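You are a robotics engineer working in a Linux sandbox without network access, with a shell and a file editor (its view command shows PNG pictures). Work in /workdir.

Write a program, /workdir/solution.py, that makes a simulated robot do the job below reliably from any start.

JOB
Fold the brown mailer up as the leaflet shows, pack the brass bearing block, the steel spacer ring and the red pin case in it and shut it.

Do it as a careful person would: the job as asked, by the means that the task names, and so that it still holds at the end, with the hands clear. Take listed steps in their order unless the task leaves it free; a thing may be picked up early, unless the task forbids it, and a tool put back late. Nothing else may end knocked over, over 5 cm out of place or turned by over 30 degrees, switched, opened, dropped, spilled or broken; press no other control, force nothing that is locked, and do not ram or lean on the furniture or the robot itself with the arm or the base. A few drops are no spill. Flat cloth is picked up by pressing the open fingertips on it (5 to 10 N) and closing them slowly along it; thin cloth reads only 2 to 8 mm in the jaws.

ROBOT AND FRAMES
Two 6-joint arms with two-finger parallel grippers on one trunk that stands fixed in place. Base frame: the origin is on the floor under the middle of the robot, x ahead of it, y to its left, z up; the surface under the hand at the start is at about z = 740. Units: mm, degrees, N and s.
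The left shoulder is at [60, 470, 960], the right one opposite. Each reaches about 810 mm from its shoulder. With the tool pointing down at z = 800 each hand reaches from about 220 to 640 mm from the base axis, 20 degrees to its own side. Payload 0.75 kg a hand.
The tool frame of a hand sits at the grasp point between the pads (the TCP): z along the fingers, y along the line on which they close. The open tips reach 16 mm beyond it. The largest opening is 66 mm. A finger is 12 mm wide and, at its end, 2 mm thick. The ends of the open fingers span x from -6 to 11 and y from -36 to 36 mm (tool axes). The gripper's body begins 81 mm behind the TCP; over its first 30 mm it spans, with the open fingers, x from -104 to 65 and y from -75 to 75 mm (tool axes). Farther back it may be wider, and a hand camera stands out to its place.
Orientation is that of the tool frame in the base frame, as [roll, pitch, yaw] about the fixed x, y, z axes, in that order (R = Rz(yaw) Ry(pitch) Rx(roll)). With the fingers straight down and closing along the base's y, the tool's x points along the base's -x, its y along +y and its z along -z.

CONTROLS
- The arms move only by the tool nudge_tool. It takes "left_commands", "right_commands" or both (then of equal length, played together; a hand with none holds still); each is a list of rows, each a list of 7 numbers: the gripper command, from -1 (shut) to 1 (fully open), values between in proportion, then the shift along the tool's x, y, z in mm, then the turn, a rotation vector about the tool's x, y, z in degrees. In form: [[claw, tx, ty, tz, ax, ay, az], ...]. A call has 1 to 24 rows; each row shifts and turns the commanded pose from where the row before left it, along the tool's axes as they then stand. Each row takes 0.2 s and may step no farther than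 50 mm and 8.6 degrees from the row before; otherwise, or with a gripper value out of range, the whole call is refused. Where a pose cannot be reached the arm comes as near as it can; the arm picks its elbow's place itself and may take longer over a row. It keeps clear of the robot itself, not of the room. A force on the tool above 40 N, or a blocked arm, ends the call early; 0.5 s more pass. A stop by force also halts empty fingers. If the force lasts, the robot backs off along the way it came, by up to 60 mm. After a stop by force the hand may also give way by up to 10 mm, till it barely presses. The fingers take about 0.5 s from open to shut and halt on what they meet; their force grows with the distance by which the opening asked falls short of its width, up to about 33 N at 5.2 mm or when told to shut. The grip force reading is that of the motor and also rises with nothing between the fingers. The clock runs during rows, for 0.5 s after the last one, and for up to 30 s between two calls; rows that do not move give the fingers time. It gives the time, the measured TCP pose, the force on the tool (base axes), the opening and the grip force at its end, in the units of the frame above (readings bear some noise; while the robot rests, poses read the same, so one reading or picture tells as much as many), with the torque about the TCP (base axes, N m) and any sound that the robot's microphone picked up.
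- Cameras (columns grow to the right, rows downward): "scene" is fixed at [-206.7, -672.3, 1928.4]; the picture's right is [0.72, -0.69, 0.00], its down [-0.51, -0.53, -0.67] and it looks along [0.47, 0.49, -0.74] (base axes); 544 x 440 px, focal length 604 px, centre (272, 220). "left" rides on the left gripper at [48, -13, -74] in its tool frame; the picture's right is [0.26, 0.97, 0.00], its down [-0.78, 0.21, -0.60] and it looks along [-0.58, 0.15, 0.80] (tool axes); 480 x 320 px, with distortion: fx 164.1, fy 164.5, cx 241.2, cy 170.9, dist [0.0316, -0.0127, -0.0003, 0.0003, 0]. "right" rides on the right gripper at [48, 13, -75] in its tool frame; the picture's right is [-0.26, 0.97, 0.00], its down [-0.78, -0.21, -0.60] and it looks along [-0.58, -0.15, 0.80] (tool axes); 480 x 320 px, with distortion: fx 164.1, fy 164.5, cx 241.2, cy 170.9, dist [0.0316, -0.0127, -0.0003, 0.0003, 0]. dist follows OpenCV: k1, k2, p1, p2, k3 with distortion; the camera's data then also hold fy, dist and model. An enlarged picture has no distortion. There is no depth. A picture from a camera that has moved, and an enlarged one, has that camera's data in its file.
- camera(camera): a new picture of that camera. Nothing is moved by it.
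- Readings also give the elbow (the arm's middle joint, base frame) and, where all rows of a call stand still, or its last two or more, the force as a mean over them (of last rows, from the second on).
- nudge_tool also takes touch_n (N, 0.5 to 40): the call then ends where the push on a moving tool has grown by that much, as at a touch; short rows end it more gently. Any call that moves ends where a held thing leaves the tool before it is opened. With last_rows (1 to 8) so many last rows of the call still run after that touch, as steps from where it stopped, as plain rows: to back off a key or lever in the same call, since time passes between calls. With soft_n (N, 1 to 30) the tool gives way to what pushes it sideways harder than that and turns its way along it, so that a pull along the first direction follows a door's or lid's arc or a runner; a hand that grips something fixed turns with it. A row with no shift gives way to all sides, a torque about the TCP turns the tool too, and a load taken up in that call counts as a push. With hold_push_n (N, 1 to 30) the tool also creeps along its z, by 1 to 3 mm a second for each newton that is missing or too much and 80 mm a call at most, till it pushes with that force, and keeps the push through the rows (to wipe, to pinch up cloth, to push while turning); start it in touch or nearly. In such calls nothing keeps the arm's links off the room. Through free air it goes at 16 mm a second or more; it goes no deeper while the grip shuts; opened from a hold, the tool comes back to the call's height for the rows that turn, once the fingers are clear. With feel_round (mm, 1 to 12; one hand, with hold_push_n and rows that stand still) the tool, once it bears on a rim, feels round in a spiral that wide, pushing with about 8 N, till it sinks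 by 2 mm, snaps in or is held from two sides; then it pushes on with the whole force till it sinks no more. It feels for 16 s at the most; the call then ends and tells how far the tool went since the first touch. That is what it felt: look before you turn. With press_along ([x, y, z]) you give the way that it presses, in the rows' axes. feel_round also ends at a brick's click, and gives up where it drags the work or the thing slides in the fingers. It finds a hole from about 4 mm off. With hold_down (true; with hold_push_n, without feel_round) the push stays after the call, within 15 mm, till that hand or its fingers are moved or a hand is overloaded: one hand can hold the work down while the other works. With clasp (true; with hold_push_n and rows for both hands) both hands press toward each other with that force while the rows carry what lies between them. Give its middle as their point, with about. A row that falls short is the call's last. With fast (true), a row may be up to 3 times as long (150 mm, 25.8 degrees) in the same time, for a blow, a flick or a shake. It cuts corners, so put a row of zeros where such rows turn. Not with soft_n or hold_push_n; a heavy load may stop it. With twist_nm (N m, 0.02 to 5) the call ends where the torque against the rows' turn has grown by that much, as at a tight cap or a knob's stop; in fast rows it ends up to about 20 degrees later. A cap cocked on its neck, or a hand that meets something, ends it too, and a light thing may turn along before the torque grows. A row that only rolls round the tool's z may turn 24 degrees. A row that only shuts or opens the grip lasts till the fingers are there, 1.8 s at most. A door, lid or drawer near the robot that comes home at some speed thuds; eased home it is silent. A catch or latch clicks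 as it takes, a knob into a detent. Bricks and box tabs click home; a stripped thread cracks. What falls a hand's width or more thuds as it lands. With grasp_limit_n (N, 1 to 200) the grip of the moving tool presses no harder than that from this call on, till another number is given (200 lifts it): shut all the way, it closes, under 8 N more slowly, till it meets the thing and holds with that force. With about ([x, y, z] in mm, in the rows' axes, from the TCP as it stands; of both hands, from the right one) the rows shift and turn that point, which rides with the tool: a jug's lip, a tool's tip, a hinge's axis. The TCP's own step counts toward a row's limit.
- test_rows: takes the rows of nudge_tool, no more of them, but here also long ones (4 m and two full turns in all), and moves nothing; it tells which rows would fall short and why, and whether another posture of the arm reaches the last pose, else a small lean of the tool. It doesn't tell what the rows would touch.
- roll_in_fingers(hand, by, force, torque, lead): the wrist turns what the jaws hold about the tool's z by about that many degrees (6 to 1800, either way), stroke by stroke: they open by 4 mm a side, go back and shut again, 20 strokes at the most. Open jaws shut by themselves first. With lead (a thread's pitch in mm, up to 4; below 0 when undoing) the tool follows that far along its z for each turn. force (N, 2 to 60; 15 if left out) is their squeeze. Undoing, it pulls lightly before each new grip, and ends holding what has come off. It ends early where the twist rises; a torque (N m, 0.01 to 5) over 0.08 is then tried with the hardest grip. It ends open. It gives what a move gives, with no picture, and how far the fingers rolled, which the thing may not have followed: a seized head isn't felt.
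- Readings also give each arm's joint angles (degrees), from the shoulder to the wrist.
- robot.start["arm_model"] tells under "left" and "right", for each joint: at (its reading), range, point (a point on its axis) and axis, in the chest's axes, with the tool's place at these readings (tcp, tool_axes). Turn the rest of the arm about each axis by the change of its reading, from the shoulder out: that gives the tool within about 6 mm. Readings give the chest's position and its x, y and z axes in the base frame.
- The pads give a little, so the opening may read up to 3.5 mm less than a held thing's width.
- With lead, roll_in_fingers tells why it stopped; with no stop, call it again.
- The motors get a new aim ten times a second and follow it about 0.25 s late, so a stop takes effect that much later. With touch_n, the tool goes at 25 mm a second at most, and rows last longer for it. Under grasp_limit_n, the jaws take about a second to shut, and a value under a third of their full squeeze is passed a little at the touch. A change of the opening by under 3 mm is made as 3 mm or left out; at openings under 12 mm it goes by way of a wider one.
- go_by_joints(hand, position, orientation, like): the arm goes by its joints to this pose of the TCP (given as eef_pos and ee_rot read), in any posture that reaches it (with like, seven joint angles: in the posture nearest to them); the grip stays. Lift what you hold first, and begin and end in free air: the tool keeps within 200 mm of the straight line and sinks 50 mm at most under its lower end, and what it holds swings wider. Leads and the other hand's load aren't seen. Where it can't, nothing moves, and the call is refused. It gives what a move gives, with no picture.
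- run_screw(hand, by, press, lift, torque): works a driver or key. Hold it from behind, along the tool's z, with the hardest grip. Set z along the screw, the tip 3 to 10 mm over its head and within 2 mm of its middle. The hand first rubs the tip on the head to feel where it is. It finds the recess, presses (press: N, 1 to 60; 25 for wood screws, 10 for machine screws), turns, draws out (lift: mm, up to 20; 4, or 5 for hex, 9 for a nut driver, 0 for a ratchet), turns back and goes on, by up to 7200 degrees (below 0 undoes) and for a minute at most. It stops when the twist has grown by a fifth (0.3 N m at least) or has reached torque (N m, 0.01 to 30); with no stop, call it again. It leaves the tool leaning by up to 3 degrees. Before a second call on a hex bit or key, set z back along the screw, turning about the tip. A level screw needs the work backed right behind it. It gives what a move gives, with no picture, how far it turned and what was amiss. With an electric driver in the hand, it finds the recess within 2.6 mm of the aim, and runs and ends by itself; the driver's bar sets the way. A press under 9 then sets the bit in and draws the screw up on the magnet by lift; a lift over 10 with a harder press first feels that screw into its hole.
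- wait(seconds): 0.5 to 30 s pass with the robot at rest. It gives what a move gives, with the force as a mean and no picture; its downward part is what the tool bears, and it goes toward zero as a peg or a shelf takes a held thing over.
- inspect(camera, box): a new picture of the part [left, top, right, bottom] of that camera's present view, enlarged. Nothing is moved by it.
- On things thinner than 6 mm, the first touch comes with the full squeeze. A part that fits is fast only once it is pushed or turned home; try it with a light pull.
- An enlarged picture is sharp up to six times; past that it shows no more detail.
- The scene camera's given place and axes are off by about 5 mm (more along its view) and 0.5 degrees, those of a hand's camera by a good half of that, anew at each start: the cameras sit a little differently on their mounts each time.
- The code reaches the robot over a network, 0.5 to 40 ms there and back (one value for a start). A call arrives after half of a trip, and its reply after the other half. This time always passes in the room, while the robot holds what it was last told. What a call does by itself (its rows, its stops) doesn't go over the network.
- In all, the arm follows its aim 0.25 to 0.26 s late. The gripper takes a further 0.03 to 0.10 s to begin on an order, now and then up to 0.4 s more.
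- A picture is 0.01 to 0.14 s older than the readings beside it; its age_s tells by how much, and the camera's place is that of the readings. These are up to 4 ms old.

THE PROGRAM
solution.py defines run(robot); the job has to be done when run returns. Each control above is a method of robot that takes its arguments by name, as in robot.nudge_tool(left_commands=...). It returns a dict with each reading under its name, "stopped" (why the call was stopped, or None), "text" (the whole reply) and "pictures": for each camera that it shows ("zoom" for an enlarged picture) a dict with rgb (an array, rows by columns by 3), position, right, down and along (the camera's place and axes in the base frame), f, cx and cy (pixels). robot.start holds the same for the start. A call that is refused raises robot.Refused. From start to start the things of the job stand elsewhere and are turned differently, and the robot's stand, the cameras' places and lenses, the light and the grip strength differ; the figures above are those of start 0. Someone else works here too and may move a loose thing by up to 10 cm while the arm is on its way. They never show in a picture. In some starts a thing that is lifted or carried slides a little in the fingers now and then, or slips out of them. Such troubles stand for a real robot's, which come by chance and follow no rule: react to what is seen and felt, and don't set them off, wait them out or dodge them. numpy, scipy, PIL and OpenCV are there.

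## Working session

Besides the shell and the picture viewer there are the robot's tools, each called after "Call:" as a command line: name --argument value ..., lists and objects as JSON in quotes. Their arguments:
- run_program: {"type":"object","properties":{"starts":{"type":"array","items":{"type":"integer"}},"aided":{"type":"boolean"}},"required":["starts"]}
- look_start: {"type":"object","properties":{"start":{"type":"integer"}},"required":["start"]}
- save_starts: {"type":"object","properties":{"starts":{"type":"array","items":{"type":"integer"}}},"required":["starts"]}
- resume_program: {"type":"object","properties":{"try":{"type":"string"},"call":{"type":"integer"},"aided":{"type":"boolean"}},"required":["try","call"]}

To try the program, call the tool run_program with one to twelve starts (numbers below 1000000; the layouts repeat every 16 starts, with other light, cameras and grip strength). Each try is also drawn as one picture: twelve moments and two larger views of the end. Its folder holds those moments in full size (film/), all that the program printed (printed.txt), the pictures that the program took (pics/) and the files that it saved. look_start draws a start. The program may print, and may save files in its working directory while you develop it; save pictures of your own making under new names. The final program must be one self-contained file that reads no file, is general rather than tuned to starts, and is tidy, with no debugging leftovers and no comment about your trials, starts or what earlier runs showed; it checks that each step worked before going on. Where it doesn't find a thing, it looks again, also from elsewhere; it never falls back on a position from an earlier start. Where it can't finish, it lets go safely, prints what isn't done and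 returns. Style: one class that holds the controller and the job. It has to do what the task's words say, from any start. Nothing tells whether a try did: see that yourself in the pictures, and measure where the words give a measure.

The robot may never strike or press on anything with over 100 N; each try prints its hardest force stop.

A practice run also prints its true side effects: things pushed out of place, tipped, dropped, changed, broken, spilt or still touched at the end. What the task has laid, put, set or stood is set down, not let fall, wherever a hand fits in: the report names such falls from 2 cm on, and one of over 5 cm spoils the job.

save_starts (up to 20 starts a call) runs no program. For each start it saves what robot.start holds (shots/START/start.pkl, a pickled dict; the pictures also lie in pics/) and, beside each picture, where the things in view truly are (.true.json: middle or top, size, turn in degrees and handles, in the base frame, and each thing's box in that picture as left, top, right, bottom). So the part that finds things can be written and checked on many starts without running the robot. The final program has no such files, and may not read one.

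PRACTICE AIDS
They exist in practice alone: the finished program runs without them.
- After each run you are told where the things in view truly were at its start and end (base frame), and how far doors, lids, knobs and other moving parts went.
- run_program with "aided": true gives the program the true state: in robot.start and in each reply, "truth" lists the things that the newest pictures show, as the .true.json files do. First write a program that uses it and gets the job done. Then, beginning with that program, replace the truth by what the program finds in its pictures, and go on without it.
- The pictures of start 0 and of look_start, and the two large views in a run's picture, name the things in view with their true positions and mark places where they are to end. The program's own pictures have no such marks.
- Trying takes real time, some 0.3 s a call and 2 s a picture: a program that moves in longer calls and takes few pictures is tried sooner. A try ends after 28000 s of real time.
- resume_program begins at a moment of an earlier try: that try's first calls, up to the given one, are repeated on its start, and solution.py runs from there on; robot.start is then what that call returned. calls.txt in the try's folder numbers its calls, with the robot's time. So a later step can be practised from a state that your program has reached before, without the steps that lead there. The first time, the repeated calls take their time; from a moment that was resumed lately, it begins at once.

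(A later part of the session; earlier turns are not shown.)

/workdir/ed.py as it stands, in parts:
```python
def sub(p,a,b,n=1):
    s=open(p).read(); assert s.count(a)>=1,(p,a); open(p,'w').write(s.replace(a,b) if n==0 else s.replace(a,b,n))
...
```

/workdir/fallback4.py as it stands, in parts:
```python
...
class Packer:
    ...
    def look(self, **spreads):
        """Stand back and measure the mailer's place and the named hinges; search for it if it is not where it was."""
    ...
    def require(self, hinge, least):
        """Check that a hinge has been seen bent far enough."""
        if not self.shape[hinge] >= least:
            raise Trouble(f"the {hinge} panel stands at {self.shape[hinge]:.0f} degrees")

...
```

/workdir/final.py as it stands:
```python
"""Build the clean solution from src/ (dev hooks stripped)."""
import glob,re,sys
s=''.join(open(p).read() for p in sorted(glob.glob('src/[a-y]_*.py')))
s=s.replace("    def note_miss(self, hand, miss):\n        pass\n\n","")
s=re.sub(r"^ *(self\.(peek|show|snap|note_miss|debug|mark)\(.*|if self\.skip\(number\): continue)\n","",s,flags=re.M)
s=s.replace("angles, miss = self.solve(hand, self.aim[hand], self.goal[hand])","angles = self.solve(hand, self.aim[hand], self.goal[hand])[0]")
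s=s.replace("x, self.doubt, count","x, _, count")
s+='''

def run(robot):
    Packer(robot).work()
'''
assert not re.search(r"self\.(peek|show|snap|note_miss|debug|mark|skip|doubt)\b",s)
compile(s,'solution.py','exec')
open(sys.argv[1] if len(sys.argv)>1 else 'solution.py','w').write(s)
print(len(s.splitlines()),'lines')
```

```bash
cd /workdir && sed -n 1,40p solution.py && sed -n 640,680p solution.py && sed -n 734,830p solution.py
```

```text
"""Fold a roll-end mailer, pack three parts in it and shut it, with two soft arms."""
import contextlib
import itertools
import re

import cv2
import numpy as np
from scipy.ndimage import map_coordinates
from scipy.optimize import least_squares
from scipy.spatial.transform import Rotation

TABLE = 740.0
CARD = 2.9
HANDS = ("left", "right")
SIDE = {"left": 1, "right": -1}
OTHER = {"left": "right", "right": "left"}
X, Y, Z = np.eye(3)

RING, BLOCK, CASE = "steel spacer ring", "brass bearing block", "red pin case"
ITEMS = {RING: (50, 50, 16), BLOCK: (70, 34, 16), CASE: (92, 18, 18)}
PLACES = {RING: (-22, 7), CASE: (5, 54), BLOCK: (5, -45)}  # on the mailer's floor
LEAN = 16  # of the hand, away from the lid, when it packs an item
STEER = -30  # where, across the lid, a hand steers the tuck
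ATTEMPTS = 3  # at each step
LOOSE = 8  # a hinge whose angle is known no better than this is searched for all the way round
HOVER = 55  # height from which a hand looks at an item

# Arm. Poses are those of the middle of the shut fingertips, which lies at TIP in the tool frame.
TIP = np.array([2.5, 0.0, 16.0])
JOINTS = [0, 1, 3, 4, 5, 6]
STIFFNESS = np.array([60, 200, 220, 30, 50, 10])  # N m per radian
SAG = np.array([0, 0.16, 0.21, 0.58, 0.41, 0.3]) / 100  # degrees per mm of the hand's lever
ELBOW_SAG = 0.19 / 100
FRICTION = np.array([0.29, 0.37, 0.25, 0.25, 0.2, 0.38])  # degrees
LOAD_FRICTION = np.array([0, 0.37, 0.51, 0.17, 0, 0])  # share of the sag
# Outline (x, |y|) of the open fingertips for the finger far from and near to the hand's camera.
FINGER_ENDS = ([(-9.0, 37.7), (-2.7, 33.3), (7.6, 33.3), (5.7, 41.5)],
               [(-9.0, 35.5), (-2.5, 33.2), (7.8, 33.7), (5.0, 41.5)])


        card = view["vote"] > 0
        patches = cv2.connectedComponents(card.astype(np.uint8))[1]
        mailer = self.silhouette(view, eye, self.edges(self.shape)[0]) > 0
        view["vote"][card & ~np.isin(patches, patches[mailer])] = 0

    def search_mailer(self, views):
        """Find the mailer roughly, in the shape it is taken to have, after it has been moved."""
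        eyes = [self.eye(view) for view in views]

        def score(place):
            return self.overlap(views, eyes, self.shape | dict(zip(PLACE, place)))

        last = np.array([self.shape[name] for name in PLACE])
        grid = itertools.product(range(-160, 161, 40), range(-200, 201, 40), range(-90, 91, 15))
        best = sorted((last + shift for shift in grid), key=score)[-3:]
        best = max((self.climb(score, place, (20, 20, 8), 3) for place in best), key=score)
        self.shape.update(zip(PLACE, best.tolist()))

    def fit_mailer(self, views, **spreads):
        """Update the mailer's place and the named hinges from pictures, the scene's first; tells whether they fit."""
        spreads = {"x": 12, "y": 12, "yaw": 4} | spreads
        names, eyes = list(spreads), [self.eye(view) for view in views]
        mean, spread = np.array([self.shape[name] for name in names], float), np.array(list(spreads.values()), float)
        for view, eye in zip(views, eyes):
            self.ignore_strays(view, eye)

        def build(x):
            return eyes, self.shape | dict(zip(names, x))

        def score(x):
            return self.overlap(views, *build(x)) - 8 * (((x - mean) / spread) ** 2).sum()

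        x = self.climb(score, mean, np.r_[spread[:3], 0 * spread[3:]], 1)
        for k in 2 * [k for k in range(3, len(x)) if spread[k] >= LOOSE]:
            x = max([x] + [np.r_[x[:k], angle, x[k + 1:]] for angle in range(0, 100, 14)], key=score)
        x = self.climb(score, x, np.where(spread > 3, np.minimum(spread, 12), 0), 3)
        surprising = np.abs(x - mean) > 3 * spread
        x, _, count = self.refine(views, build, x, np.where(surprising, x, mean), spread, (7, 4, 2.5))
        self.shape.update(zip(names, x.tolist()))
        return count > 40 and self.misfit(views[0], eyes[0], self.shape) < 0.2

    def standby(self, hand):
        """The pose, beside and above the mailer, from which a hand's camera looks at it."""
        centre = frame(origin=(np.clip(self.shape["x"], 310, 430), np.clip(self.shape["y"], -70, 70), TABLE))
        return self.pose(hand, (20, 280, 200), 90, 60, 0, centre)

    def reach(self, poses, grip):
        """Go to poses by way of the standby places, where the hands have room to turn."""
        places = {hand: self.standby(hand)[:3, 3] for hand in poses}
        self.move({hand: frame(self.aim[hand][:3, :3], place) for hand, place in places.items()}, mm=42)
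        for hand in self.adrift & set(poses):
            self.swing(hand, self.standby(hand))
        self.travel({hand: frame(poses[hand][:3, :3], place) for hand, place in places.items()},
                    dict.fromkeys(poses, grip))
        self.move(poses, mm=42)

    def retire(self, *hands):
        """Take hands to their standby poses, open."""
        self.reach({hand: self.standby(hand) for hand in hands}, 66)

    def mailer_views(self, *hands):
        return [self.view("scene", carry(self.box, (60, 0, 30)))] + [self.view(hand) for hand in hands]

    def look(self, **spreads):
        """Stand back and measure the mailer's place and the named hinges; search for it if it is not where it was."""
        self.retire(*HANDS)
        expected = dict(self.shape)
        if self.fit_mailer(self.mailer_views(*HANDS), **spreads):
            return
        self.shape = expected
        self.search_mailer(self.overlook())
        self.retire(*HANDS)
        if not self.fit_mailer(self.mailer_views(*HANDS), **(self.free_hinges() | spreads)):
            raise Trouble("the mailer does not look as it should")

    def free_hinges(self):
        """The spreads of all hinges that may have moved."""
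        free = {"front", "back", "lid"} | {name for name in HINGES if 5 < self.shape[name] < 85}
        free |= {hand + " outer" for hand in HANDS if hand + " top" in free}
        return {name: LOOSE for name in HINGES if name in free}

    def glance(self, *hands, **spreads):
        """Measure the mailer from where the hands are."""
        if not self.fit_mailer(self.mailer_views(*hands), **spreads):
            raise Trouble("the mailer is not where it should be")

    def overlook(self):
        """Take both hands up to the table's sides; gives pictures of the whole table."""
        for hand in HANDS:
            self.swing(hand, self.pose(hand, (320, 480, 1020), 90, 90, 90, np.eye(4)))
        return self.table_views()

    def table_views(self):
        return [self.view("scene", (480, 300 * s, TABLE)) for s in (1, -1)] + [self.view(hand) for hand in HANDS]

    def roam(self, search):
        """Look over the table from other places, till a search finds something in a picture; gives that."""
        for stance in (((450, 330, 1000), 90, 80, 90), ((340, 90, 1000), 120, 70, 60), ((330, 330, 980), 90, 75, 180)):
            for hand in HANDS:
                self.swing(hand, self.pose(hand, *stance, np.eye(4)))
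                found = search(self.view(hand))
                self.swing(hand, self.standby(hand))
                if found:
                    return found

    def survey(self):
        """Find the flat blank, use it to gauge the arms and the cameras, and find the items."""
        table = self.overlook()
        found = self.search_blank(self.view("scene")) or self.roam(self.search_blank)
        if not found:
            raise Trouble("the blank is not to be seen")
        self.shape.update(found)
        views = [self.view("scene", carry(self.box, (80, 0, 0)), 310)]
        self.fit_mailer(views)
        centre = frame(origin=(max(self.shape["x"], 290), self.shape["y"], TABLE))
        for stance in (((70, 210, 170), 90, 81, 90), ((160, 150, 120), 60, 39, 110), ((30, 210, 110), 90, 39, 90),
                       ((90, 170, 130), 90, 57, 0), ((70, 150, 140), 153, 64, -106)):
            self.move({hand: self.pose(hand, *stance, centre) for hand in HANDS}, rest=1)
            views += [self.view(hand) for hand in HANDS]
        self.calibrate(views)
        for name in ITEMS:
            if not self.spot(name, *table):
                self.find(name)

    def require(self, hinge, least):
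        """Check that a hinge has been seen bent far enough."""
        if not self.shape[hinge] >= least:
            raise Trouble(f"the {hinge} panel stands at {self.shape[hinge]:.0f} degrees")

    def resting(self, hand, pose, height):
        """A pose shifted up or down till the fingertips' lowest corner is at a height over the table."""
        half = self.grip[hand] / 2 + 1.5
        lowest = carry(pose, [(x, y, 0) for x in (-5, 5) for y in (-half, half)])[:, 2].min()
        return frame(origin=(TABLE + height - lowest) * Z) @ pose

    def lower_tip(self, hand, *stance, opening=66):
        """The pose with the lower finger's tip at a point."""
        pose = self.pose(hand, *stance)
```

```bash
cd /workdir && sed -n 1220,1580p solution.py
```

```text
    # --------------------------------------------------------------- packing

    def on_item(self, place, lean, tilt=0, height=0):
        """The pose that grips an item at a place; the wrist leans back along the item and tilts to its side."""
        x, y, yaw = place
        return (frame(rotation(yaw * Z), (x, y, TABLE + 5 + height)) @ turn(X, tilt) @ turn(Y, -lean)
                @ frame(np.diag([1.0, -1, -1])))

    def reaches(self, hand, *poses):
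        """Whether the arm reaches poses with some room left in its joints."""
        try:
            found = np.array([self.posture(hand, pose) for pose in poses])
        except Trouble:
            return False
        low, high = self.arm[hand]["range"].T
        room = np.minimum(found - low, high - found).min()
        return room > 5 and found[:, 4].min() > 15 and np.ptp(found, axis=0).max() < 60

    def choose_grip(self, hand, name):
        """The reachable way of gripping an item that is nearest to the one for packing: its turn, lean and tilt."""
        def awkwardness(grip):
            spin, lean, tilt = grip
            return abs(lean - LEAN) / 2 + abs(lean) / 3 + 5 * abs(tilt) - cos(yaw + spin + 50 * SIDE[hand])

        x, y, yaw = self.items[name]
        turns = range(0, 360, 20) if name == RING else (0, 180)
        ways = [(spin, lean, tilt) for spin in turns for lean in (LEAN, 0, -16, 30, -30, 37, -37)
                for tilt in ((0,) if name == RING else (0, 10, -10, 20, -20))]
        for spin, lean, tilt in sorted(ways, key=awkwardness):
            if self.reaches(hand, *(self.on_item((x, y, yaw + spin), lean, tilt, height) for height in (0, HOVER))):
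                return spin, lean, tilt
        raise Trouble(f"the {name} is out of reach")

    def find(self, name, hand=None):
        """Look for an item with a hand that is near it, then from more and more other places."""
        for rise in (0, 80) if hand else ():
            self.let_go(hand, height=rise)
            if self.spot(name, self.view(hand)):
                return
        self.retire(*HANDS)
        if not (self.spot(name, *self.table_views()) or self.spot(name, *self.overlook())
                or self.roam(lambda view: self.spot(name, view))):
            raise Trouble(f"the {name} is not to be seen")

    def nearest_hand(self, name):
        return "left" if self.items[name][1] > self.shape["y"] else "right"

    def pick(self, hand, name):
        """Take an item up, looking at it on the way down; gives the grip's lean and tilt."""
        def seen(plan):
            """The item's place, turned as the plan, if it still lies near that."""
            self.find(name, hand)
            x, y, yaw = self.items[name]
            place = np.array([x, y, plan[2] + (name != RING) * ((yaw - plan[2] + 90) % 180 - 90)])
            if np.abs(place - plan).max() < 22 and self.aim[hand][2, 3] < TABLE + HOVER + 20:
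                return place

        for _ in range(6):
            spin, lean, tilt = self.choose_grip(hand, name)
            place = self.items[name] + (0, 0, spin)
            self.travel({hand: self.on_item(place, lean, tilt, HOVER + 50)}, {hand: 66})
            for height in (HOVER, 24):
                self.move({hand: self.on_item(place, lean, tilt, height)})
                place = seen(place)
                if place is None:
                    break
            else:
                self.move({hand: self.on_item(place, lean, tilt, 22)})
                self.settle(hand, within=1.5)
                self.move({hand: self.on_item(place, lean, tilt, 0.6 * abs(tilt))}, mm=12)
                if self.too_high(hand) < 7:
                    self.move({}, {hand: 0}, rest=3, grasp_limit_n=200)
                    if self.holds(hand, name):
                        self.load = name
                        self.move({hand: self.on_item(place, lean, tilt, 22)}, mm=16)
                        return lean, tilt
                    self.move({}, {hand: 66}, rest=1)
                self.let_go(hand, height=HOVER)
                self.find(name, hand)
            if self.aim[hand][2, 3] < TABLE + HOVER + 40:
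                self.let_go(hand, height=50)
        raise Trouble(f"the {name} could not be picked up")

    def holds(self, hand, name):
        """Whether the jaws have shut on an item, and on nothing besides."""
        return 11 < self.now[hand + "_grip_width"] < ITEMS[name][1] + 5

    def put(self, hand, place, lean, tilt, floor, opening, above):
        """Set the carried item down and leave it."""
        self.move({hand: self.on_item(place, lean, tilt, floor + 12)}, mm=24)
        self.move({hand: self.on_item(place, lean, tilt, floor - 1 + 0.3 * abs(tilt))}, mm=6)
        self.items[self.load], self.load = np.array(place, float), None
        self.move({}, {hand: opening}, rest=1)
        self.move({hand: self.on_item(place, lean, tilt, above)})

    def park(self, hand, lean, tilt):
        """Set the carried item down at the table's side, turned so that it can be packed from there."""
        def wrist_roll(place):
            return abs(self.posture(hand, self.on_item(place, lean, tilt, 22))[5] - self.goal[hand][5])

        name = self.load
        others = [self.items[other][:2] for other in ITEMS if other != name]
        spots = [np.array([x, SIDE[hand] * 435]) for x in (470, 380, 550, 320)]
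        spot = max(spots, key=lambda spot: min(120, *(np.linalg.norm(spot - other) for other in others)))
        place = min(([*spot, flip - 40 * SIDE[hand]] for flip in (0, 180)), key=wrist_roll)
        self.travel({hand: self.on_item(place, lean, tilt, 32)})
        self.put(hand, place, lean, tilt, 0, 66, HOVER)
        self.find(name, hand)
        self.let_go(hand, height=50)

    def set_aside(self, name):
        """See to it that an item lies clear of the room which the folding needs."""
        if name not in self.items:
            self.find(name)
        hand = self.nearest_hand(name)
        if abs(self.items[name][1]) < 395:
            self.park(hand, *self.pick(hand, name))
            self.travel({hand: self.standby(hand)})
        if abs(self.items[name][1]) < 395:
            raise Trouble(f"the {name} is still in the way")

    def is_packed(self, name):
        return (np.abs(carry(np.linalg.inv(self.box), (*self.items[name][:2], 0))[:2]) < (62, 97)).all()

    def pack(self, name, x, y):
        """Put an item on the mailer's floor."""
        def over(x, y, height):
            return self.on_item([*carry(self.box, (x, y, 0))[:2], self.shape["yaw"]], LEAN, 0, height)

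        if name not in self.items:
            self.find(name)
        if self.is_packed(name):
            return
        hand = self.nearest_hand(name)
        s = SIDE[hand]
        room = s * self.items[name][1] - 240
        if room < 0:  # the item lies too near the mailer for the hand
            self.draw(OTHER[hand], s * max(room, -120))
            self.set_aside(name)
        self.put_straight()
        grip = self.pick(hand, name)
        if grip != (LEAN, 0):
            self.park(hand, *grip)
            self.pick(hand, name)
        self.move({hand: self.shifted(hand, s * Y * max(0, 340 - s * (self.aim[hand][1, 3] - self.shape["y"])))})
        self.travel({hand: over(x - 10, 330 * s, 30)})
        self.move({hand: [over(x - 14, 250 * s, 40), over(x - 14, 180 * s, 96), over(x - 14, y, 96), over(x, y, 96)]})
        self.settle(hand, within=2)
        self.put(hand, [*carry(self.box, (x, y, 0))[:2], self.shape["yaw"]], LEAN, 0, CARD, ITEMS[name][1] + 9, 100)
        self.move({}, {hand: 66}, rest=1)
        seen = self.spot(name, self.view(hand))
        self.move({hand: [over(x - 14, y, 110), over(x - 14, 300 * s, 110)]}, mm=42)
        self.retire(hand)
        if not seen:
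            self.find(name)
        if not self.is_packed(name):
            raise Trouble(f"the {name} is not in the mailer")

    # -------------------------------------------------------------------- lid

    def on_tuck(self, hand, angle, y=72):
        """The pose in which a hand pinches the tuck from the side, with the tuck at an angle."""
        bent = folded("tuck", self.shape["back"], self.shape["lid"], angle)
        return self.pose(hand, (308, y, CARD / 2), 90, 0, -90, self.box @ bent)

    def bend_tuck(self, hand):
        """Crease the tuck, no farther than square: what is left of its spring will keep the lid shut."""
        self.put_straight()
        start = self.shape["tuck"]
        self.reach({hand: self.on_tuck(hand, start, 180)}, 40)
        self.move({hand: self.on_tuck(hand, start)}, mm=24)
        self.pinch(hand)
        self.shape["tuck"] = 50
        self.move({hand: [self.on_tuck(hand, angle) for angle in np.linspace(start, 108, 6)]}, rest=5)
        self.move({hand: [self.on_tuck(hand, angle) for angle in (90, 70, 52)]})
        self.move({}, {hand: 40}, rest=1)
        self.move({hand: self.on_tuck(hand, 52, 180)})
        self.look(lid=5, tuck=10)
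        self.require("tuck", 30)

    def bend_wing(self, hand):
        """Crease a wing: pinch it from above and turn the hand about the crease."""
        def pinch(angle, back=0):
            bent = folded(hand + " wing", self.shape["back"], self.shape["lid"], angle)
            return self.pose(hand, (226, 144, CARD / 2), 35, 0, 90, self.box @ bent) @ frame(origin=-back * Z)

        self.put_straight()
        start = self.shape[hand + " wing"]
        self.reach({hand: pinch(start, 55)}, 36)
        self.move({hand: pinch(start)}, mm=20)
        self.pinch(hand)
        self.shape[hand + " wing"] = 55
        self.move({hand: [pinch(angle) for angle in np.linspace(start, 110, 8)]}, degrees=5, rest=10)
        self.move({hand: [pinch(angle) for angle in (95, 75, 56)]}, degrees=5)
        self.move({}, {hand: 30}, rest=1)
        self.move({hand: pinch(56, 60)})
        self.look(lid=4, **{hand + " wing": 10})
        self.require(hand + " wing", 35)

    def enter_wings(self):
        """Push the wings past square with one finger of each hand; lower the lid with the other till they are in."""
        def pose(hand, lid, x, y, z, tilt, opening):
            rear = self.pose(hand, (x, y, z), 80, -tilt, -90, self.box @ folded("lid", self.shape["back"], lid))
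            return rear @ frame(origin=opening / 2 * np.sign(rear[:3, 1] @ self.box[:3, :3] @ (-1, 0, -1)) * Y)

        def follow(*steps):
            self.move({hand: [pose(hand, *step) for step in steps] for hand in HANDS},
                      dict.fromkeys(HANDS, [step[-1] for step in steps]), mm=11)

        lid = self.shape["lid"]
        self.reach({hand: pose(hand, lid, 232, 194, -37, 0, 60) for hand in HANDS}, 60)
        follow((lid, 232, 147, -39, 0, 60), (lid, 232, 124, -25, 0, 60), (lid, 232, 99, -15, 0, 58),
               (lid, 232, 78, -2, 0, 43))
        follow(*[(angle, 232, 78, 0, 0, 42) for angle in np.linspace(lid, 48, 5)[1:]])
        follow((51, 238, 78, 0, 20, 42), (55, 244, 80, 0, 38, 42), (63, 244, 80, 0, 38, 42), (71, 244, 80, 0, 38, 42))
        self.call("wait", seconds=4)
        follow((55, 244, 80, 0, 38, 42), (40, 244, 84, 0, 38, 42), (35, 244, 150, -40, 38, 42))
        self.shape.update({"lid": 38, "left wing": 88, "right wing": 88})
        self.look(lid=16, tuck=8, **{hand + " wing": 6 for hand in HANDS})
        self.require("lid", 30)
        for hand in HANDS:
            self.require(hand + " wing", 78)

    def lift_lid(self):
        """Raise the lid by a finger under the tuck, till the tuck has room to swing in over the front wall."""
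        def under(lid, shift):
            edge = carry(folded("tuck", 90, lid, self.shape["tuck"]), (336, 0, CARD))
            return self.lower_tip("left", edge + shift, 180, 42, -90)

        lid = self.shape["lid"]
        self.reach({"left": under(lid, (-45, 0, 25))}, 66)
        self.move({"left": [under(lid, (-14, 0, -14)), under(lid, (14, 0, -14))]}, mm=12)
        self.move({"left": [under(angle, (14, 0, -12)) for angle in np.linspace(lid, 38, 5)]}, mm=10)
        self.call("wait", seconds=4)
        self.move({"left": [under(44, (5, 0, -18)), under(44, (-45, 0, -5))]}, mm=16)
        self.shape["lid"] = 42
        self.look(lid=10, tuck=8)
        if self.shape["lid"] > 56:
            raise Trouble("the lid does not stay up")

    def shut_lid(self):
        """While one hand bears on a side wall, steer the tuck behind the front wall and press the lid home.

        The steering hand works close to the other one, or the mailer would swivel about that.
        """
        def fingers(point, finger, elevation, opening):
            pose = self.pose("left", point, 180, elevation, -90)
            lean = np.clip((20 - carry(pose, -216 * Z)[1]) / 3.7, 12, 35)  # keeps the wrist within the arm's reach
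            return pose @ turn(Y, -lean) @ frame(origin=(-5, finger * opening / 2 * np.sign(pose[2, 1]), 0))

        def on_tuck(lid, tuck, radius, elevation, opening):
            return fingers(carry(folded("tuck", 90, lid, tuck), (268.8 + radius, STEER, -1)), 1, elevation, opening)

        def on_top(lid, elevation=64, opening=66, off=1):
            return fingers(carry(folded("lid", 90, lid), (240, STEER, -off)), -1, elevation, opening)

        def steer(pose, *steps, mm=7, push=0):
            self.move({"left": [pose(*step) for step in steps]}, {"left": [step[-1] for step in steps]},
                      {"left": push * X}, mm=mm)
            if self.too_high("left") > 16:
                raise Trouble("the tuck has landed on the front wall")

        outside = self.shape["tuck"] < 75
        if self.shape["lid"] < 28:
            self.enter_wings()
        elif outside and self.shape["lid"] > 52:
            self.lift_lid()
        lid = self.shape["lid"] + self.shape["back"] - 90
        if outside:
            self.reach({"left": frame(origin=20 * Z) @ on_tuck(lid, 25, 51, 62, 66)}, 66)
            self.hold("right", -66, 101, 30, force=6, above=20, height=75, azimuth=85)
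            steer(on_tuck, (lid, 30, 51, 64, 66), (lid, 62, 52, 68, 66), ((lid + 44) / 2, 78, 52, 70, 66),
                  (44, 95, 52, 68, 66), (44, 114, 52, 64, 60))
            self.glance("right")
            steer(on_tuck, (45, 117, 52, 64, 60), (53, 118, 47, 57, 52), (60, 118, 43, 50, 48),
                  (68, 113, 36, 46, 46), push=2.5)
            steer(on_top, (73, 56, 46), (77, 66, 54), mm=3)
            self.withdraw("right", 60)
        else:
            self.reach({"left": on_top(min(lid, 83), off=50)}, 66)
        steer(on_top, (83, 66, 62), (90, 64, 66), mm=5)
        for force in (6, 9):
            self.move({"left": on_top(91)}, pushes={"left": -force * Z})
            if self.too_high("left") < -1:
                break
        if self.too_high("left") > 1.5:
            raise Trouble("the lid does not go home")
        self.call("wait", seconds=10)
        self.move({"left": [on_top(90), on_top(90, off=70)]})
        self.shape.update(lid=88, tuck=92)
        self.look(lid=30, tuck=10)
        self.require("lid", 83)

    # -------------------------------------------------------------- whole job

    def centre_blank(self):
        """Bring the flat blank to where both hands can work on it."""
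        for _ in range(4):
            self.look()
            if max(abs(self.shape["x"] - 285), abs(self.shape["y"]) / 2, 2 * abs(self.shape["yaw"])) < 9:
                return
            self.slide(285, 0, 0)
        raise Trouble("the blank does not slide into place")

    def back_off(self):
        """Set down what is carried, let go of the mailer and take the hands away."""
        for hand in HANDS:
            if self.load and self.holds(hand, self.load) and self.grip[hand] == 0:
                with contextlib.suppress(Trouble):
                    self.move({hand: self.shifted(hand, (TABLE + 5 - self.aim[hand][2, 3]) * Z)}, touch_n=20)
        self.items.pop(self.load, None)
        self.load = None
        for hand in HANDS:
            width = self.now[hand + "_grip_width"]
            if width > 1.5 and self.grip[hand] == 0:
                self.release(hand, min(66, width + 25))
            if np.linalg.norm((self.aim[hand] - self.standby(hand))[:3, 3]) > 60:
                self.withdraw(hand, 90)
        self.retire(*HANDS)

    def work(self):
        """Go through the steps; after a trouble, back off, look at everything again and repeat the step."""
        steps = self.steps()
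        for number, (what, step, *arguments) in enumerate(steps):
            for attempt in range(ATTEMPTS):
                try:
                    if attempt:
                        self.back_off()
                        if number:
                            self.look(**self.free_hinges())
                    step(*arguments)
                    break
                except (Trouble, self.robot.Refused) as trouble:
                    print(f"Could not {what}: {trouble}")
            else:
                print("Not done:", ", ".join(what for what, *_ in steps[number:]))
                try:
                    self.back_off()
                except (Trouble, self.robot.Refused) as trouble:
                    print(f"Could not take the hands away: {trouble}")
                return
        print("The mailer is folded, packed and shut.")

    def steps(self):
        """The job's steps in their order: what each does, its method and that method's arguments."""
        return ([("find the things", self.survey)]
                + [(f"set the {name} aside", self.set_aside, name) for name in ITEMS]
                + [("centre the blank", self.centre_blank), ("raise the back wall", self.raise_back),
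                   ("raise the front wall", self.raise_front)]
                + [(f"fold the {hand} ears in", self.fold_ears, hand) for hand in HANDS[::-1]]
                + [(f"fold the {hand} side wall", self.fold_side, hand) for hand in HANDS]
                + [("seat the side walls", self.seat_sides)]
                + [(f"pack the {name}", self.pack, name, *place) for name, place in PLACES.items()]
                + [("bend the tuck", self.bend_tuck, "left")]
                + [(f"bend the {hand} wing", self.bend_wing, hand) for hand in HANDS]
                + [("put the wings in", self.enter_wings), ("shut the lid", self.shut_lid)])


def run(robot):
    Packer(robot).work()
```

```bash
cd /workdir && sed -n 868,886p solution.py && sed -n 236,248p solution.py && cat ed.py && ls -d */ | head -50 && ls tries 2>/dev/null | tail -15
```

```text
              [-3 * Z, -2 * Z + 4 * inward(0), -Z + force * inward(0)], 3.5)
        angles = np.linspace(0, angle, 6)[1:]
        press([at(radius - 2, a) for a in angles], [1.5 * Z + force * inward(a) for a in angles], 4)
        press([at(radius, angle), at(radius + 20, angle - 4)], np.zeros((2, 3)), 32)

    def pinch(self, hand, force=200):
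        """Shut a hand on a panel."""
        self.move({}, {hand: 0}, rest=4, grasp_limit_n=force)
        if self.now[hand + "_grip_width"] < 1:
            raise Trouble(f"the {hand} hand has missed its panel")

    def let_go(self, *hands, height):
        """Ease off, and lift the hands."""
        self.move({hand: [self.aim[hand], self.shifted(hand, height * Z)] for hand in hands})

    def withdraw(self, hand, distance):
        """Ease off, and draw a hand back along its fingers."""
        raised = self.shifted(hand, 9 * Z)
        self.move({hand: [self.aim[hand], raised, raised @ frame(origin=-distance * Z)]})
        self.trim[hand] *= np.exp(-np.abs(step) / 12)
        sag = self.sag(hand, angles)
        drag = (FRICTION + LOAD_FRICTION * np.abs(sag)) * self.play[hand]
        return angles + strain - self.offset[hand] - sag + drag + self.trim[hand]

    def call(self, control, **arguments):
        """Use a control, keeping its readings and counting the clicks heard."""
        reply = getattr(self.robot, control)(**arguments)
        if "left_eef_pos" in reply:
            self.now = reply
        self.clicks += str(reply.get("heard")).count("click")
        return reply

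def sub(p,a,b,n=1):
    s=open(p).read(); assert s.count(a)>=1,(p,a); open(p,'w').write(s.replace(a,b) if n==0 else s.replace(a,b,n))
def between(p,a,b,new):
    s=open(p).read(); i=s.index(a); j=s.index(b,i) if b else len(s); open(p,'w').write(s[:i]+new+s[j:])
A,B,C,D,P,L,G,W=('src/'+n for n in 'a_head.py b_arm.py c_see.py d_job.py e_pack.py f_lid.py g_work.py wrap.py'.split())
dev/
pics/
runs/
shots/
src/
src_ok1/
src_ok10/
src_ok10b/
src_ok11/
src_ok12/
src_ok2/
src_ok3/
src_ok4/
src_ok5/
src_ok6/
src_ok7/
src_ok8/
src_ok9/
st/
start0/
```

```bash
cd /workdir && ls runs | tail -30 && d=$(ls -d runs/081*254* | head -1) && ls $d && cat $d/printed.txt && grep -n "" $d/calls.txt | sed -n 535,562p | cut -c1-260
```

```text
077_start234
077_start235
078_start236
078_start237
078_start238
078_start239
078_start240
078_start241
078_start242
078_start243
078_start244
078_start245
078_start246
078_start247
080_start224
080_start228
080_start235
080_start236
081_start248
081_start249
081_start250
081_start251
081_start252
081_start253
081_start254
081_start255
081_start256
081_start257
081_start258
081_start259
calls.txt
film
film.png
pics
printed.txt
solution.py
Could not bend the tuck: the tuck panel stands at 24 degrees
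Could not bend the tuck: the left hand has missed its panel
The mailer is folded, packed and shut.
535:535 837.0 s nudge_tool
536:536 838.5 s nudge_tool
537:537 840.2 s nudge_tool
538:538 844.9 s nudge_tool
539:539 847.5 s nudge_tool
540:540 848.6 s nudge_tool
541:541 849.9 s nudge_tool
542:542 851.0 s nudge_tool
543:543 855.2 s nudge_tool
544:544 855.9 s nudge_tool
545:545 855.9 s inspect
546:546 856.0 s camera
547:547 856.0 s camera
548:548 856.9 s nudge_tool
549:549 858.1 s nudge_tool
550:550 859.4 s nudge_tool
551:551 860.5 s nudge_tool
552:552 862.2 s nudge_tool
553:553 867.2 s nudge_tool
554:554 869.7 s nudge_tool
555:555 872.4 s nudge_tool
556:556 874.4 s nudge_tool
557:557 875.3 s nudge_tool
558:558 876.6 s nudge_tool
559:559 879.0 s nudge_tool
560:560 879.7 s nudge_tool
561:561 879.7 s inspect
562:562 879.8 s camera
```

```bash
cd /workdir && cat src/wrap.py | head -120; cat dev/all.py; cat build.py
```

```text
import pickle, sys, traceback
np.set_printoptions(precision=1,suppress=True,linewidth=250)
_LOG=open('log.txt','w') if not REPLICA else sys.stdout
def print(*a):
    _LOG.write(' '.join(str(x) for x in a)+'\n'); _LOG.flush()
TRUE={'front wall':'front','back wall':'back','lid':'lid','tuck flap':'tuck'}
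SHORT={'front':'F','back':'B','lid':'lid','tuck':'tk'}
for _s in HANDS:
    for _n,_m,_k in (('outer wall','outer','O'),('wall top','top','T'),('inner wall','inner','I'),('front ear','front ear','fe'),('back ear','back ear','be'),('lid wing','wing','w')):
        TRUE[_s+' '+_n]=_s+' '+_m; SHORT[_s+' '+_m]=_s[0]+_k
class Dev(Packer):
    VERB=1; clicks=0
    def __init__(s,robot):
        key=(round(robot.start.get('time',-1),1),)+tuple(np.round(robot.start.get('left_eef_pos',[0])))
        s.marks={}; s.views=[]
        if STATES:
            k=min(STATES,key=lambda k:np.abs(np.array(k[1:])-key[1:]).sum()+abs(k[0]-key[0])); s.__dict__.update(pickle.loads(STATES[k])); s.robot=robot; s.now=robot.start
            s.overview['rgb']=np.zeros(s.overview['rgb'],np.uint8)
            if 'push' not in s.__dict__: s.push={h:np.zeros(3) for h in HANDS}; s.strain={h:np.zeros(6) for h in HANDS}
        else:
            s.n=0; s.true={}; s.things={}; s.tch={}; s.tilt=0; s.miss=0; s.stage='start'; super().__init__(robot); s.note(robot.start)
    def note(s,r):
        for k,v in r.get('touched',{}).items():
            if '_fing' not in k[0] or k[1].startswith(('left_','right_')):
                if s.__dict__.setdefault('hits',{}).get(k,-9)<s.n-4: print('   HIT',s.n,s.caller(),k,round(v,1))
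                s.hits[k]=s.n
            else: s.tch[k]=max(v,s.tch.get(k,0))
        for t in r.get('truth') or []:
            n=t['name']
            if n=='brown mailer': s.true.update(x=t['centre'][0],y=t['centre'][1],yaw=(t['yaw']+90+180)%360-180); s.tilt=t['tilt']; s.lift=t['centre'][2]-741.4
            elif n.startswith('brown mailer ') and 'now' in t: s.true[TRUE[n[13:]]]=t['now']
            elif 'centre' in t:
                o=s.things.get(n); s.things[n]=t
                if o and n!=s.__dict__.get('load') and np.linalg.norm(np.subtract(o['centre'],t['centre']))>(12 if n in ITEMS else 2) and s.VERB: print('   MOVED',s.n,n[:5],o['centre'],t['centre'],t['yaw'],t['tilt'])
        if r.get('stopped'): print('STOPPED',r['stopped'][:150])
        if s.VERB>2 and 'left_eef_pos' in r: print('TEXT',{k:v for k,v in r.items() if not k.startswith(('left_','right_','truth','pictures','chest','text'))},r['text'][:r['text'].find('left_eef_pos')][:600])
        for k in r:
            if not k.startswith(('left_','right_','truth','pictures','chest','text','time','stopped','touched','arm_model','taken')) and 'times;' not in k and 'joints allow' not in k and 'stops so' not in k: print('   NOTE',s.n,k,str(r[k])[:150])
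    def caller(s): return '>'.join(f'{f.name}:{f.lineno}' for f in traceback.extract_stack()[:-3] if f.name not in ('<module>','run','runsim','experiment','move','call','note'))
    def note_miss(s,hand,miss):
        s.miss=max(s.miss,miss)
        P=carry(s.aim[hand],[(x,y,z) for x,ys,zs in ((0,(-36,36),(0,)),(-34,(-77,77),(-89,-116)),(29,(-77,77),(-89,-116)),(-115,(-23,23),(-106,-151)),(75,(-25,25),(-80,-105)),(-35,(-35,35),(-230,)),(35,(-35,35),(-230,))) for y in ys for z in zs])
        P=P[(np.abs(P[:,1])<310)&(P[:,2]<1010)]
        if len(P):
            c=(645+(P[:,2]-740)*.73-P[:,0]).min()*.81
            if c<s.__dict__.get('near',(22,))[0]: s.near=(round(c),hand[0],s.n,[f.name for f in traceback.extract_stack() if f.name not in ('<module>','run','runsim','experiment','move','call','note','perform','rows_for','note_miss','work','chain_steps')][-3:])
    def call(s,c,**a):
        r=super().call(c,**a); s.n+=1; s.note(r); return r
    def mark(s,name):
        if type(name) is int: s.done=name+1; name=str(name)
        s.call('wait',seconds=.5); s.stage=name
        if 'near' in s.__dict__: print('   NEAR',*s.__dict__.pop('near'))
        if REPLICA: print('MARK',name,s.n); return
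        d={k:v for k,v in s.__dict__.items() if k not in ('robot','marks','now','views')}; d['overview']=dict(d['overview'],rgb=d['overview']['rgb'].shape)
        s.marks[name]=(s.n,(round(s.now['time'],1),)+tuple(float(v) for v in np.round(s.now['left_eef_pos'])),pickle.dumps(d)); pickle.dump(s.marks,open('marks.pkl','wb')); print('MARK',name,s.n,'t',s.now['time'])
    def fmt(s,d,every=False):
        old=s.__dict__.setdefault('shown',{}); ks=[k for k in HINGES if abs(d.get(k,0)-(0 if every else old.get(k,0)))>1.5]; old.update({k:d.get(k,0) for k in ks})
        return ' '.join(f'{SHORT[k]}{d[k]:.0f}' for k in ks)
    def show(s,tag,*hands):
        o=f'{s.n:3d} {tag:9s}'; B=np.linalg.inv(s.box)
        for h in hands:
            p=carry(B,s.where(h)[:3,3]); o+=f" {h[0]}{p.round().astype(int)} e{p-carry(B,s.aim[h][:3,3])} f{np.round(B[:3,:3]@s.now[h+'_contact_force']).astype(int)} g{s.now[h+'_grip_width']:.0f}".replace('  ',' ').replace('[ ','[')
            if s.VERB>1: o+=f" q{s.read_angles(h).round().astype(int)}".replace('  ',' ').replace('  ',' ').replace('[ ','[')
        if 'x' in s.true:
            c=carry(B,[s.true['x'],s.true['y'],0]); o+=f" box({c[0]:.0f},{c[1]:.0f},{s.true['yaw']-s.shape['yaw']:.0f})"+(f' tilt{s.tilt:.0f}' if s.tilt>1.5 else '')+' '+s.fmt(s.true,tag=='all')
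        if s.miss>1: o+=f' MISS{s.miss:.0f}'
        if s.tch and s.VERB>1: o+='\n        '+' '.join(f"{k[0][0]}{k[0][k[0].find('_'):]}>{k[1]}:{v:.1f}" for k,v in s.tch.items())
        s.tch={}; s.miss=0; print(o)
    def snap(s,half=200,at=(0,0,40)):
        if not REPLICA: s.view('scene',carry(s.box,at),half)
    def peek(s,*cams):
        if not REPLICA:
            for c in cams: s.call('camera',camera=c)
    def misfit(s,*a): s.mf=super().misfit(*a); return s.mf
    def fit_mailer(s,views,**k):
        s.mf=9; r=super().fit_mailer(views,**k); d=dict(zip({'x':0,'y':0,'yaw':0}|k,s.doubt))
        print(f'{s.n:3d} fit {s.mf:.2f}',' '.join(f"{SHORT.get(n,n)} {s.shape[n]:.0f}({s.shape[n]-s.true.get(n,np.nan):+.0f}"+(f"~{d[n]:.0f})" if d[n]>1.5 else ")") for n in d))
        if not r or s.mf>0.12: pickle.dump(dict(views=[dict(camera=v['camera'],lens=v['lens'],rgb=v['rgb'],eye=s.eye(v),cast=s.cast[v['camera']]) for v in views],shape=s.shape,true=s.true),open(f'fit{s.n:03d}.pkl','wb'))
        return r
    def true_item(s,n): t=s.things[n]; return np.array([*t['centre'][:2],t['yaw']],float)
    def keep(s,view,tag):
        s.kept=s.__dict__.get('kept',0)+1
        pickle.dump(dict(tag=tag,camera=view['camera'],lens=view['lens'],rgb=view['rgb'],eye=s.eye(view),cast=s.cast[view['camera']],things=s.things,true=s.true),open(f'view{s.n:03d}.pkl','wb'))
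    def spot(s,name,*views):
        if REPLICA: s.items[name]=s.true_item(name); return True
        r=super().spot(name,*views); t=s.things.get(name)
        if not r:
            for v in views[-1:]: s.keep(v,name)
        if t and (not r or np.abs((s.items[name]-s.true_item(name))[:2]).max()>9 or t['tilt']>5): print('   spot',s.n,name[:5],r,s.items.get(name),t['centre'],t['yaw'],t['tilt'])
        return r
    def skip(s,k): return k<s.__dict__.get('done',0) or k>s.last or (REPLICA and k==0)
    def debug(s,k):
        e=sys.exc_info()[1]; print('TROUBLE',k,'@',[f'{f.name}:{f.lineno}' for f in traceback.extract_tb(e.__traceback__)][1:4]); s.peek('scene'); s.show('all',*HANDS); s.snap()
    def chain_steps(s,last=99,tries=3):
        global ATTEMPTS
        ATTEMPTS=tries; s.last=last; s.work()
        s.peek('scene'); s.show('all'); print('END',*[(n[:5],carry(np.linalg.inv(s.box),s.things[n]['centre']).round().tolist(),s.things[n]['tilt']) for n in ITEMS if n in s.things])
    if REPLICA:
        def survey(s):
            s.shape.update(s.true); s.items={n:s.true_item(n) for n in ITEMS}
            for h in HANDS: s.swing(h,s.standby(h))
        def view(s,*a): pass
        def glance(s,*a,**k): s.shape.update(s.true); return {n:.1 for n in s.shape}
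        def look(s,*a,**k):
            s.retire(*HANDS); s.shape.update(s.true); return {n:.1 for n in s.shape}
def run(robot):
    b=Dev(robot)
    try: experiment(b)
    except Exception: print(traceback.format_exc()[-900:])
    print('time',b.now['time'])
    return b if REPLICA else None
def experiment(b): b.chain_steps()
import sys,pickle,glob
PARTS=sorted(glob.glob('src/[a-y]_*.py'))
def source(exp,states=None,replica=False):
    return ''.join(open(p).read() for p in PARTS)+f'\nSTATES={states!r}\nREPLICA={replica}\n'+open('src/wrap.py').read()+open(exp).read()
if __name__=='__main__':
    st={}
    for a in sys.argv[2:]:
        r,m=a.split(':')
        for d in sorted(glob.glob(f'runs/{r}*')):
            M=pickle.load(open(d+'/marks.pkl','rb'))
            if m in M: n,k,blob=M[m]; st[k]=blob; print(d[5:],'call',n)
    open('solution.py','w').write(source(sys.argv[1],st or None))
```

```bash
cd /workdir && cat > /tmp/e1.py <<'EOF'
from ed import *
sub(L, '''        self.look(lid=5, tuck=10)
        self.require("tuck", 30)''', '''        self.look(lid=5, tuck=5)
        self.require("tuck", 30)''')
sub(L, '''        outside = self.shape["tuck"] < 75
''', '''        outside = self.shape["tuck"] < 75 or self.shape["lid"] < 60
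''')
EOF
PYTHONPATH=. python3 /tmp/e1.py && python3 final.py && diff fallback4.py solution.py; python3 -m py_compile solution.py
```

```text
1580 lines
1398c1398
<         self.look(lid=5, tuck=10)
---
>         self.look(lid=5, tuck=5)
1483c1483
<         outside = self.shape["tuck"] < 75
---
>         outside = self.shape["tuck"] < 75 or self.shape["lid"] < 60
```

Call:
run_program --starts '[254,260,261,262,263,264,265,266,267,268,269,270]' --aided false

```text
start 254: the program ran to its end; ended at 926 s after 577 calls; force stops 0; side effects: none; picture: runs/082_start254/film.png
truly, at the start (base frame, mm): brown mailer middle [320.0, -9.0, 741.0], turned -92.0 degrees; brass bearing block middle [547.0, -320.0, 748.0], turned 101.0 degrees; brown mailer inside top [324.0, -9.0, 743.0], turned -92.0 degrees; steel spacer ring middle [512.0, 187.0, 748.0], turned -93.0 degrees; red pin case middle [531.0, 311.0, 749.0], turned 82.0 degrees; brown mailer right outer wall middle [316.0, -154.0, 741.0], turned to -0.0 degrees (shut 90.0, open 0.0); brown mailer right wall top middle [315.0, -194.0, 741.0], turned to 0.0 degrees (shut 90.0, open 0.0); brown mailer right back ear middle [418.0, -147.0, 741.0], turned to 0.0 degrees (shut 90.0, open 0.0); brown mailer left inner wall middle [327.0, 215.0, 741.0], turned to 0.0 degrees (shut 90.0, open 0.0); brown mailer left wall top middle [326.0, 176.0, 741.0], turned to 0.0 degrees (shut 90.0, open 0.0); brown mailer right front ear middle [215.0, -141.0, 741.0], turned to -0.0 degrees (shut 90.0, open 0.0); brown mailer right inner wall middle [314.0, -233.0, 741.0], turned to 0.0 degrees (shut 90.0, open 0.0); brown mailer back wall middle [423.0, -12.0, 741.0], turned to -0.0 degrees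 (shut 90.0, open 0.0); brown mailer left back ear middle [426.0, 123.0, 741.0], turned to 0.0 degrees (shut 90.0, open 0.0); brown mailer left outer wall middle [325.0, 136.0, 741.0], turned to 0.0 degrees (shut 90.0, open 0.0); brown mailer front wall middle [218.0, -6.0, 741.0], turned to 0.0 degrees (shut 90.0, open 0.0)
truly, at the end (base frame, mm): brown mailer left wall top middle [453.0, 102.0, 814.0], turned to 90.8 degrees (shut 90.0, open 0.0); brown mailer right wall top middle [452.0, -108.0, 815.0], turned to 88.5 degrees (shut 90.0, open 0.0); brown mailer left outer wall middle [453.0, 106.0, 778.0], turned to 89.6 degrees (shut 90.0, open 0.0); brown mailer right outer wall middle [452.0, -111.0, 778.0], turned to 89.6 degrees (shut 90.0, open 0.0); brown mailer left lid wing middle [453.0, 95.0, 785.0], turned to 89.2 degrees (shut 90.0, open 0.0); brown mailer left inner wall middle [453.0, 99.0, 778.0], turned to 88.7 degrees (shut 90.0, open 0.0); brown mailer right lid wing middle [453.0, -100.0, 785.0], turned to 89.2 degrees (shut 90.0, open 0.0); brown mailer right inner wall middle [452.0, -104.0, 779.0], turned to 90.9 degrees (shut 90.0, open 0.0); brown mailer lid middle [453.0, -3.0, 812.0], turned to 91.0 degrees (shut 90.0, open 0.0); brown mailer front wall middle [386.0, -3.0, 778.0], turned to 89.3 degrees (shut 90.0, open 0.0); brown mailer tuck flap middle [389.0, -3.0, 777.0], turned to 88.7 degrees (shut 90.0, open 0.0); brown mailer back wall middle [518.0, -3.0, 778.0], turned to 91.0 degrees (shut 90.0, open 0.0); leaflet middle [794.0, -58.0, 873.0], turned -89.0 degrees
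truly, parts that move: brown mailer right outer wall turns from 90 (shut) to 0 (open) degrees: -0 at the start, -0.1 to 90.4 on the way, 89.6 at the end; brown mailer right wall top turns from 90 (shut) to 0 (open) degrees: 0 at the start, -0.1 to 98 on the way, 88.5 at the end; brown mailer right back ear turns from 90 (shut) to 0 (open) degrees: 0 at the start, -1.1 to 134.5 on the way, 89.6 at the end; brown mailer left inner wall turns from 90 (shut) to 0 (open) degrees: 0 at the start, 0 to 118.2 on the way, 88.7 at the end; brown mailer left wall top turns from 90 (shut) to 0 (open) degrees: 0 at the start, 0 to 97.9 on the way, 90.8 at the end; brown mailer right front ear turns from 90 (shut) to 0 (open) degrees: -0 at the start, -17.4 to 140 on the way, 89.6 at the end; brown mailer right inner wall turns from 90 (shut) to 0 (open) degrees: 0 at the start, -0.1 to 117.8 on the way, 90.9 at the end; brown mailer back wall turns from 90 (shut) to 0 (open) degrees: -0 at the start, -0 to 139.8 on the way, 91 at the end
The mailer is folded, packed and shut.

start 260: the program ran to its end; ended at 981 s after 626 calls; force stops 0; side effects: none; picture: runs/082_start260/film.png
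truly, at the start (base frame, mm): brown mailer middle [270.0, 2.0, 741.0], turned -77.0 degrees; brass bearing block middle [349.0, -355.0, 748.0], turned 102.0 degrees; brown mailer inside top [274.0, 3.0, 743.0], turned -77.0 degrees; steel spacer ring middle [420.0, 278.0, 748.0], turned -100.0 degrees; red pin case middle [428.0, 399.0, 749.0], turned 162.0 degrees; brown mailer left back ear middle [337.0, 157.0, 741.0], turned to 0.0 degrees (shut 90.0, open 0.0); brown mailer left lid wing middle [441.0, 170.0, 741.0], turned to 0.0 degrees (shut 90.0, open 0.0); brown mailer right outer wall middle [303.0, -139.0, 741.0], turned to -0.0 degrees (shut 90.0, open 0.0); brown mailer left outer wall middle [236.0, 143.0, 741.0], turned to 0.0 degrees (shut 90.0, open 0.0); brown mailer left wall top middle [227.0, 182.0, 741.0], turned to 0.0 degrees (shut 90.0, open 0.0); brown mailer left inner wall middle [218.0, 220.0, 741.0], turned to 0.0 degrees (shut 90.0, open 0.0); brown mailer right wall top middle [313.0, -178.0, 741.0], turned to 0.0 degrees (shut 90.0, open 0.0); brown mailer right front ear middle [202.0, -153.0, 741.0], turned to -0.0 degrees (shut 90.0, open 0.0); brown mailer front wall middle [170.0, -22.0, 741.0], turned to 0.0 degrees (shut 90.0, open 0.0); brown mailer right back ear middle [400.0, -106.0, 741.0], turned to 0.0 degrees (shut 90.0, open 0.0); brown mailer back wall middle [370.0, 26.0, 741.0], turned to -0.0 degrees (shut 90.0, open 0.0)
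truly, at the end (base frame, mm): brown mailer left wall top middle [450.0, 110.0, 815.0], turned to 82.4 degrees (shut 90.0, open 0.0); brown mailer right wall top middle [449.0, -100.0, 814.0], turned to 90.6 degrees (shut 90.0, open 0.0); brown mailer left outer wall middle [450.0, 114.0, 778.0], turned to 89.7 degrees (shut 90.0, open 0.0); brown mailer right outer wall middle [449.0, -103.0, 778.0], turned to 89.6 degrees (shut 90.0, open 0.0); brown mailer left lid wing middle [450.0, 103.0, 785.0], turned to 89.2 degrees (shut 90.0, open 0.0); brown mailer left inner wall middle [449.0, 107.0, 779.0], turned to 97.0 degrees (shut 90.0, open 0.0); brown mailer right lid wing middle [450.0, -92.0, 785.0], turned to 89.2 degrees (shut 90.0, open 0.0); brown mailer right inner wall middle [449.0, -96.0, 778.0], turned to 88.8 degrees (shut 90.0, open 0.0); brown mailer lid middle [450.0, 5.0, 812.0], turned to 91.0 degrees (shut 90.0, open 0.0); brown mailer back wall middle [515.0, 5.0, 778.0], turned to 91.0 degrees (shut 90.0, open 0.0); brown mailer tuck flap middle [385.0, 5.0, 777.0], turned to 88.7 degrees (shut 90.0, open 0.0); brown mailer front wall middle [382.0, 5.0, 778.0], turned to 89.3 degrees (shut 90.0, open 0.0); leaflet middle [743.0, -27.0, 873.0], turned -90.0 degrees
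truly, parts that move: brown mailer left back ear turns from 90 (shut) to 0 (open) degrees: 0 at the start, -7.6 to 136.6 on the way, 89.6 at the end; brown mailer left lid wing turns from 90 (shut) to 0 (open) degrees: 0 at the start, 0 to 116.6 on the way, 89.2 at the end; brown mailer right outer wall turns from 90 (shut) to 0 (open) degrees: -0 at the start, -0 to 90.4 on the way, 89.6 at the end; brown mailer left outer wall turns from 90 (shut) to 0 (open) degrees: 0 at the start, 0 to 90.4 on the way, 89.7 at the end; brown mailer left wall top turns from 90 (shut) to 0 (open) degrees: 0 at the start, 0 to 96.7 on the way, 82.4 at the end; brown mailer left inner wall turns from 90 (shut) to 0 (open) degrees: 0 at the start, 0 to 112.7 on the way, 97 at the end; brown mailer right wall top turns from 90 (shut) to 0 (open) degrees: 0 at the start, 0 to 98.2 on the way, 90.6 at the end; brown mailer right front ear turns from 90 (shut) to 0 (open) degrees: -0 at the start, -21.3 to 138.7 on the way, 89.6 at the end
Could not set the steel spacer ring aside: a move was stopped: stopped in row 6 (left hand): the held thing left the tool; the commanded pose is now the measured one
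Could not set the steel spacer ring aside: a move was stopped: stopped in row 1 (left hand): the held thing left the tool; the commanded pose is now the measured one
The mailer is folded, packed and shut.

start 261: the program ran to its end; ended at 936 s after 585 calls; force stops 0; side effects: none; picture: runs/082_start261/film.png
truly, at the start (base frame, mm): brown mailer middle [300.0, 20.0, 741.0], turned -103.0 degrees; brass bearing block middle [579.0, -313.0, 748.0], turned -106.0 degrees; brown mailer inside top [304.0, 19.0, 743.0], turned -103.0 degrees; steel spacer ring middle [508.0, 331.0, 748.0], turned 115.0 degrees; red pin case middle [579.0, 226.0, 749.0], turned 107.0 degrees; brown mailer left inner wall middle [349.0, 238.0, 741.0], turned to 0.0 degrees (shut 90.0, open 0.0); brown mailer left wall top middle [341.0, 200.0, 741.0], turned to 0.0 degrees (shut 90.0, open 0.0); brown mailer left back ear middle [429.0, 129.0, 741.0], turned to 0.0 degrees (shut 90.0, open 0.0); brown mailer left outer wall middle [332.0, 161.0, 741.0], turned to 0.0 degrees (shut 90.0, open 0.0); brown mailer right back ear middle [369.0, -134.0, 741.0], turned to 0.0 degrees (shut 90.0, open 0.0); brown mailer right outer wall middle [268.0, -122.0, 741.0], turned to -0.0 degrees (shut 90.0, open 0.0); brown mailer back wall middle [400.0, -3.0, 741.0], turned to -0.0 degrees (shut 90.0, open 0.0); brown mailer left lid wing middle [527.0, 96.0, 741.0], turned to 0.0 degrees (shut 90.0, open 0.0); brown mailer right wall top middle [259.0, -160.0, 741.0], turned to 0.0 degrees (shut 90.0, open 0.0); brown mailer right lid wing middle [472.0, -147.0, 741.0], turned to 0.0 degrees (shut 90.0, open 0.0); brown mailer right inner wall middle [250.0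, -199.0, 741.0], turned to 0.0 degrees (shut 90.0, open 0.0)
truly, at the end (base frame, mm): brown mailer right wall top middle [439.0, -107.0, 815.0], turned to 86.7 degrees (shut 90.0, open 0.0); brown mailer left wall top middle [436.0, 103.0, 814.0], turned to 93.7 degrees (shut 90.0, open 0.0); brown mailer right outer wall middle [439.0, -111.0, 778.0], turned to 89.6 degrees (shut 90.0, open 0.0); brown mailer left outer wall middle [436.0, 106.0, 778.0], turned to 89.6 degrees (shut 90.0, open 0.0); brown mailer right lid wing middle [439.0, -100.0, 785.0], turned to 89.2 degrees (shut 90.0, open 0.0); brown mailer right inner wall middle [439.0, -104.0, 779.0], turned to 92.7 degrees (shut 90.0, open 0.0); brown mailer left lid wing middle [436.0, 95.0, 785.0], turned to 89.2 degrees (shut 90.0, open 0.0); brown mailer left inner wall middle [436.0, 99.0, 778.0], turned to 85.7 degrees (shut 90.0, open 0.0); brown mailer lid middle [437.0, -2.0, 812.0], turned to 91.0 degrees (shut 90.0, open 0.0); brown mailer back wall middle [503.0, -1.0, 778.0], turned to 91.0 degrees (shut 90.0, open 0.0); brown mailer tuck flap middle [373.0, -3.0, 777.0], turned to 88.7 degrees (shut 90.0, open 0.0); brown mailer front wall middle [370.0, -3.0, 778.0], turned to 89.3 degrees (shut 90.0, open 0.0); leaflet middle [753.0, -4.0, 873.0], turned -90.0 degrees
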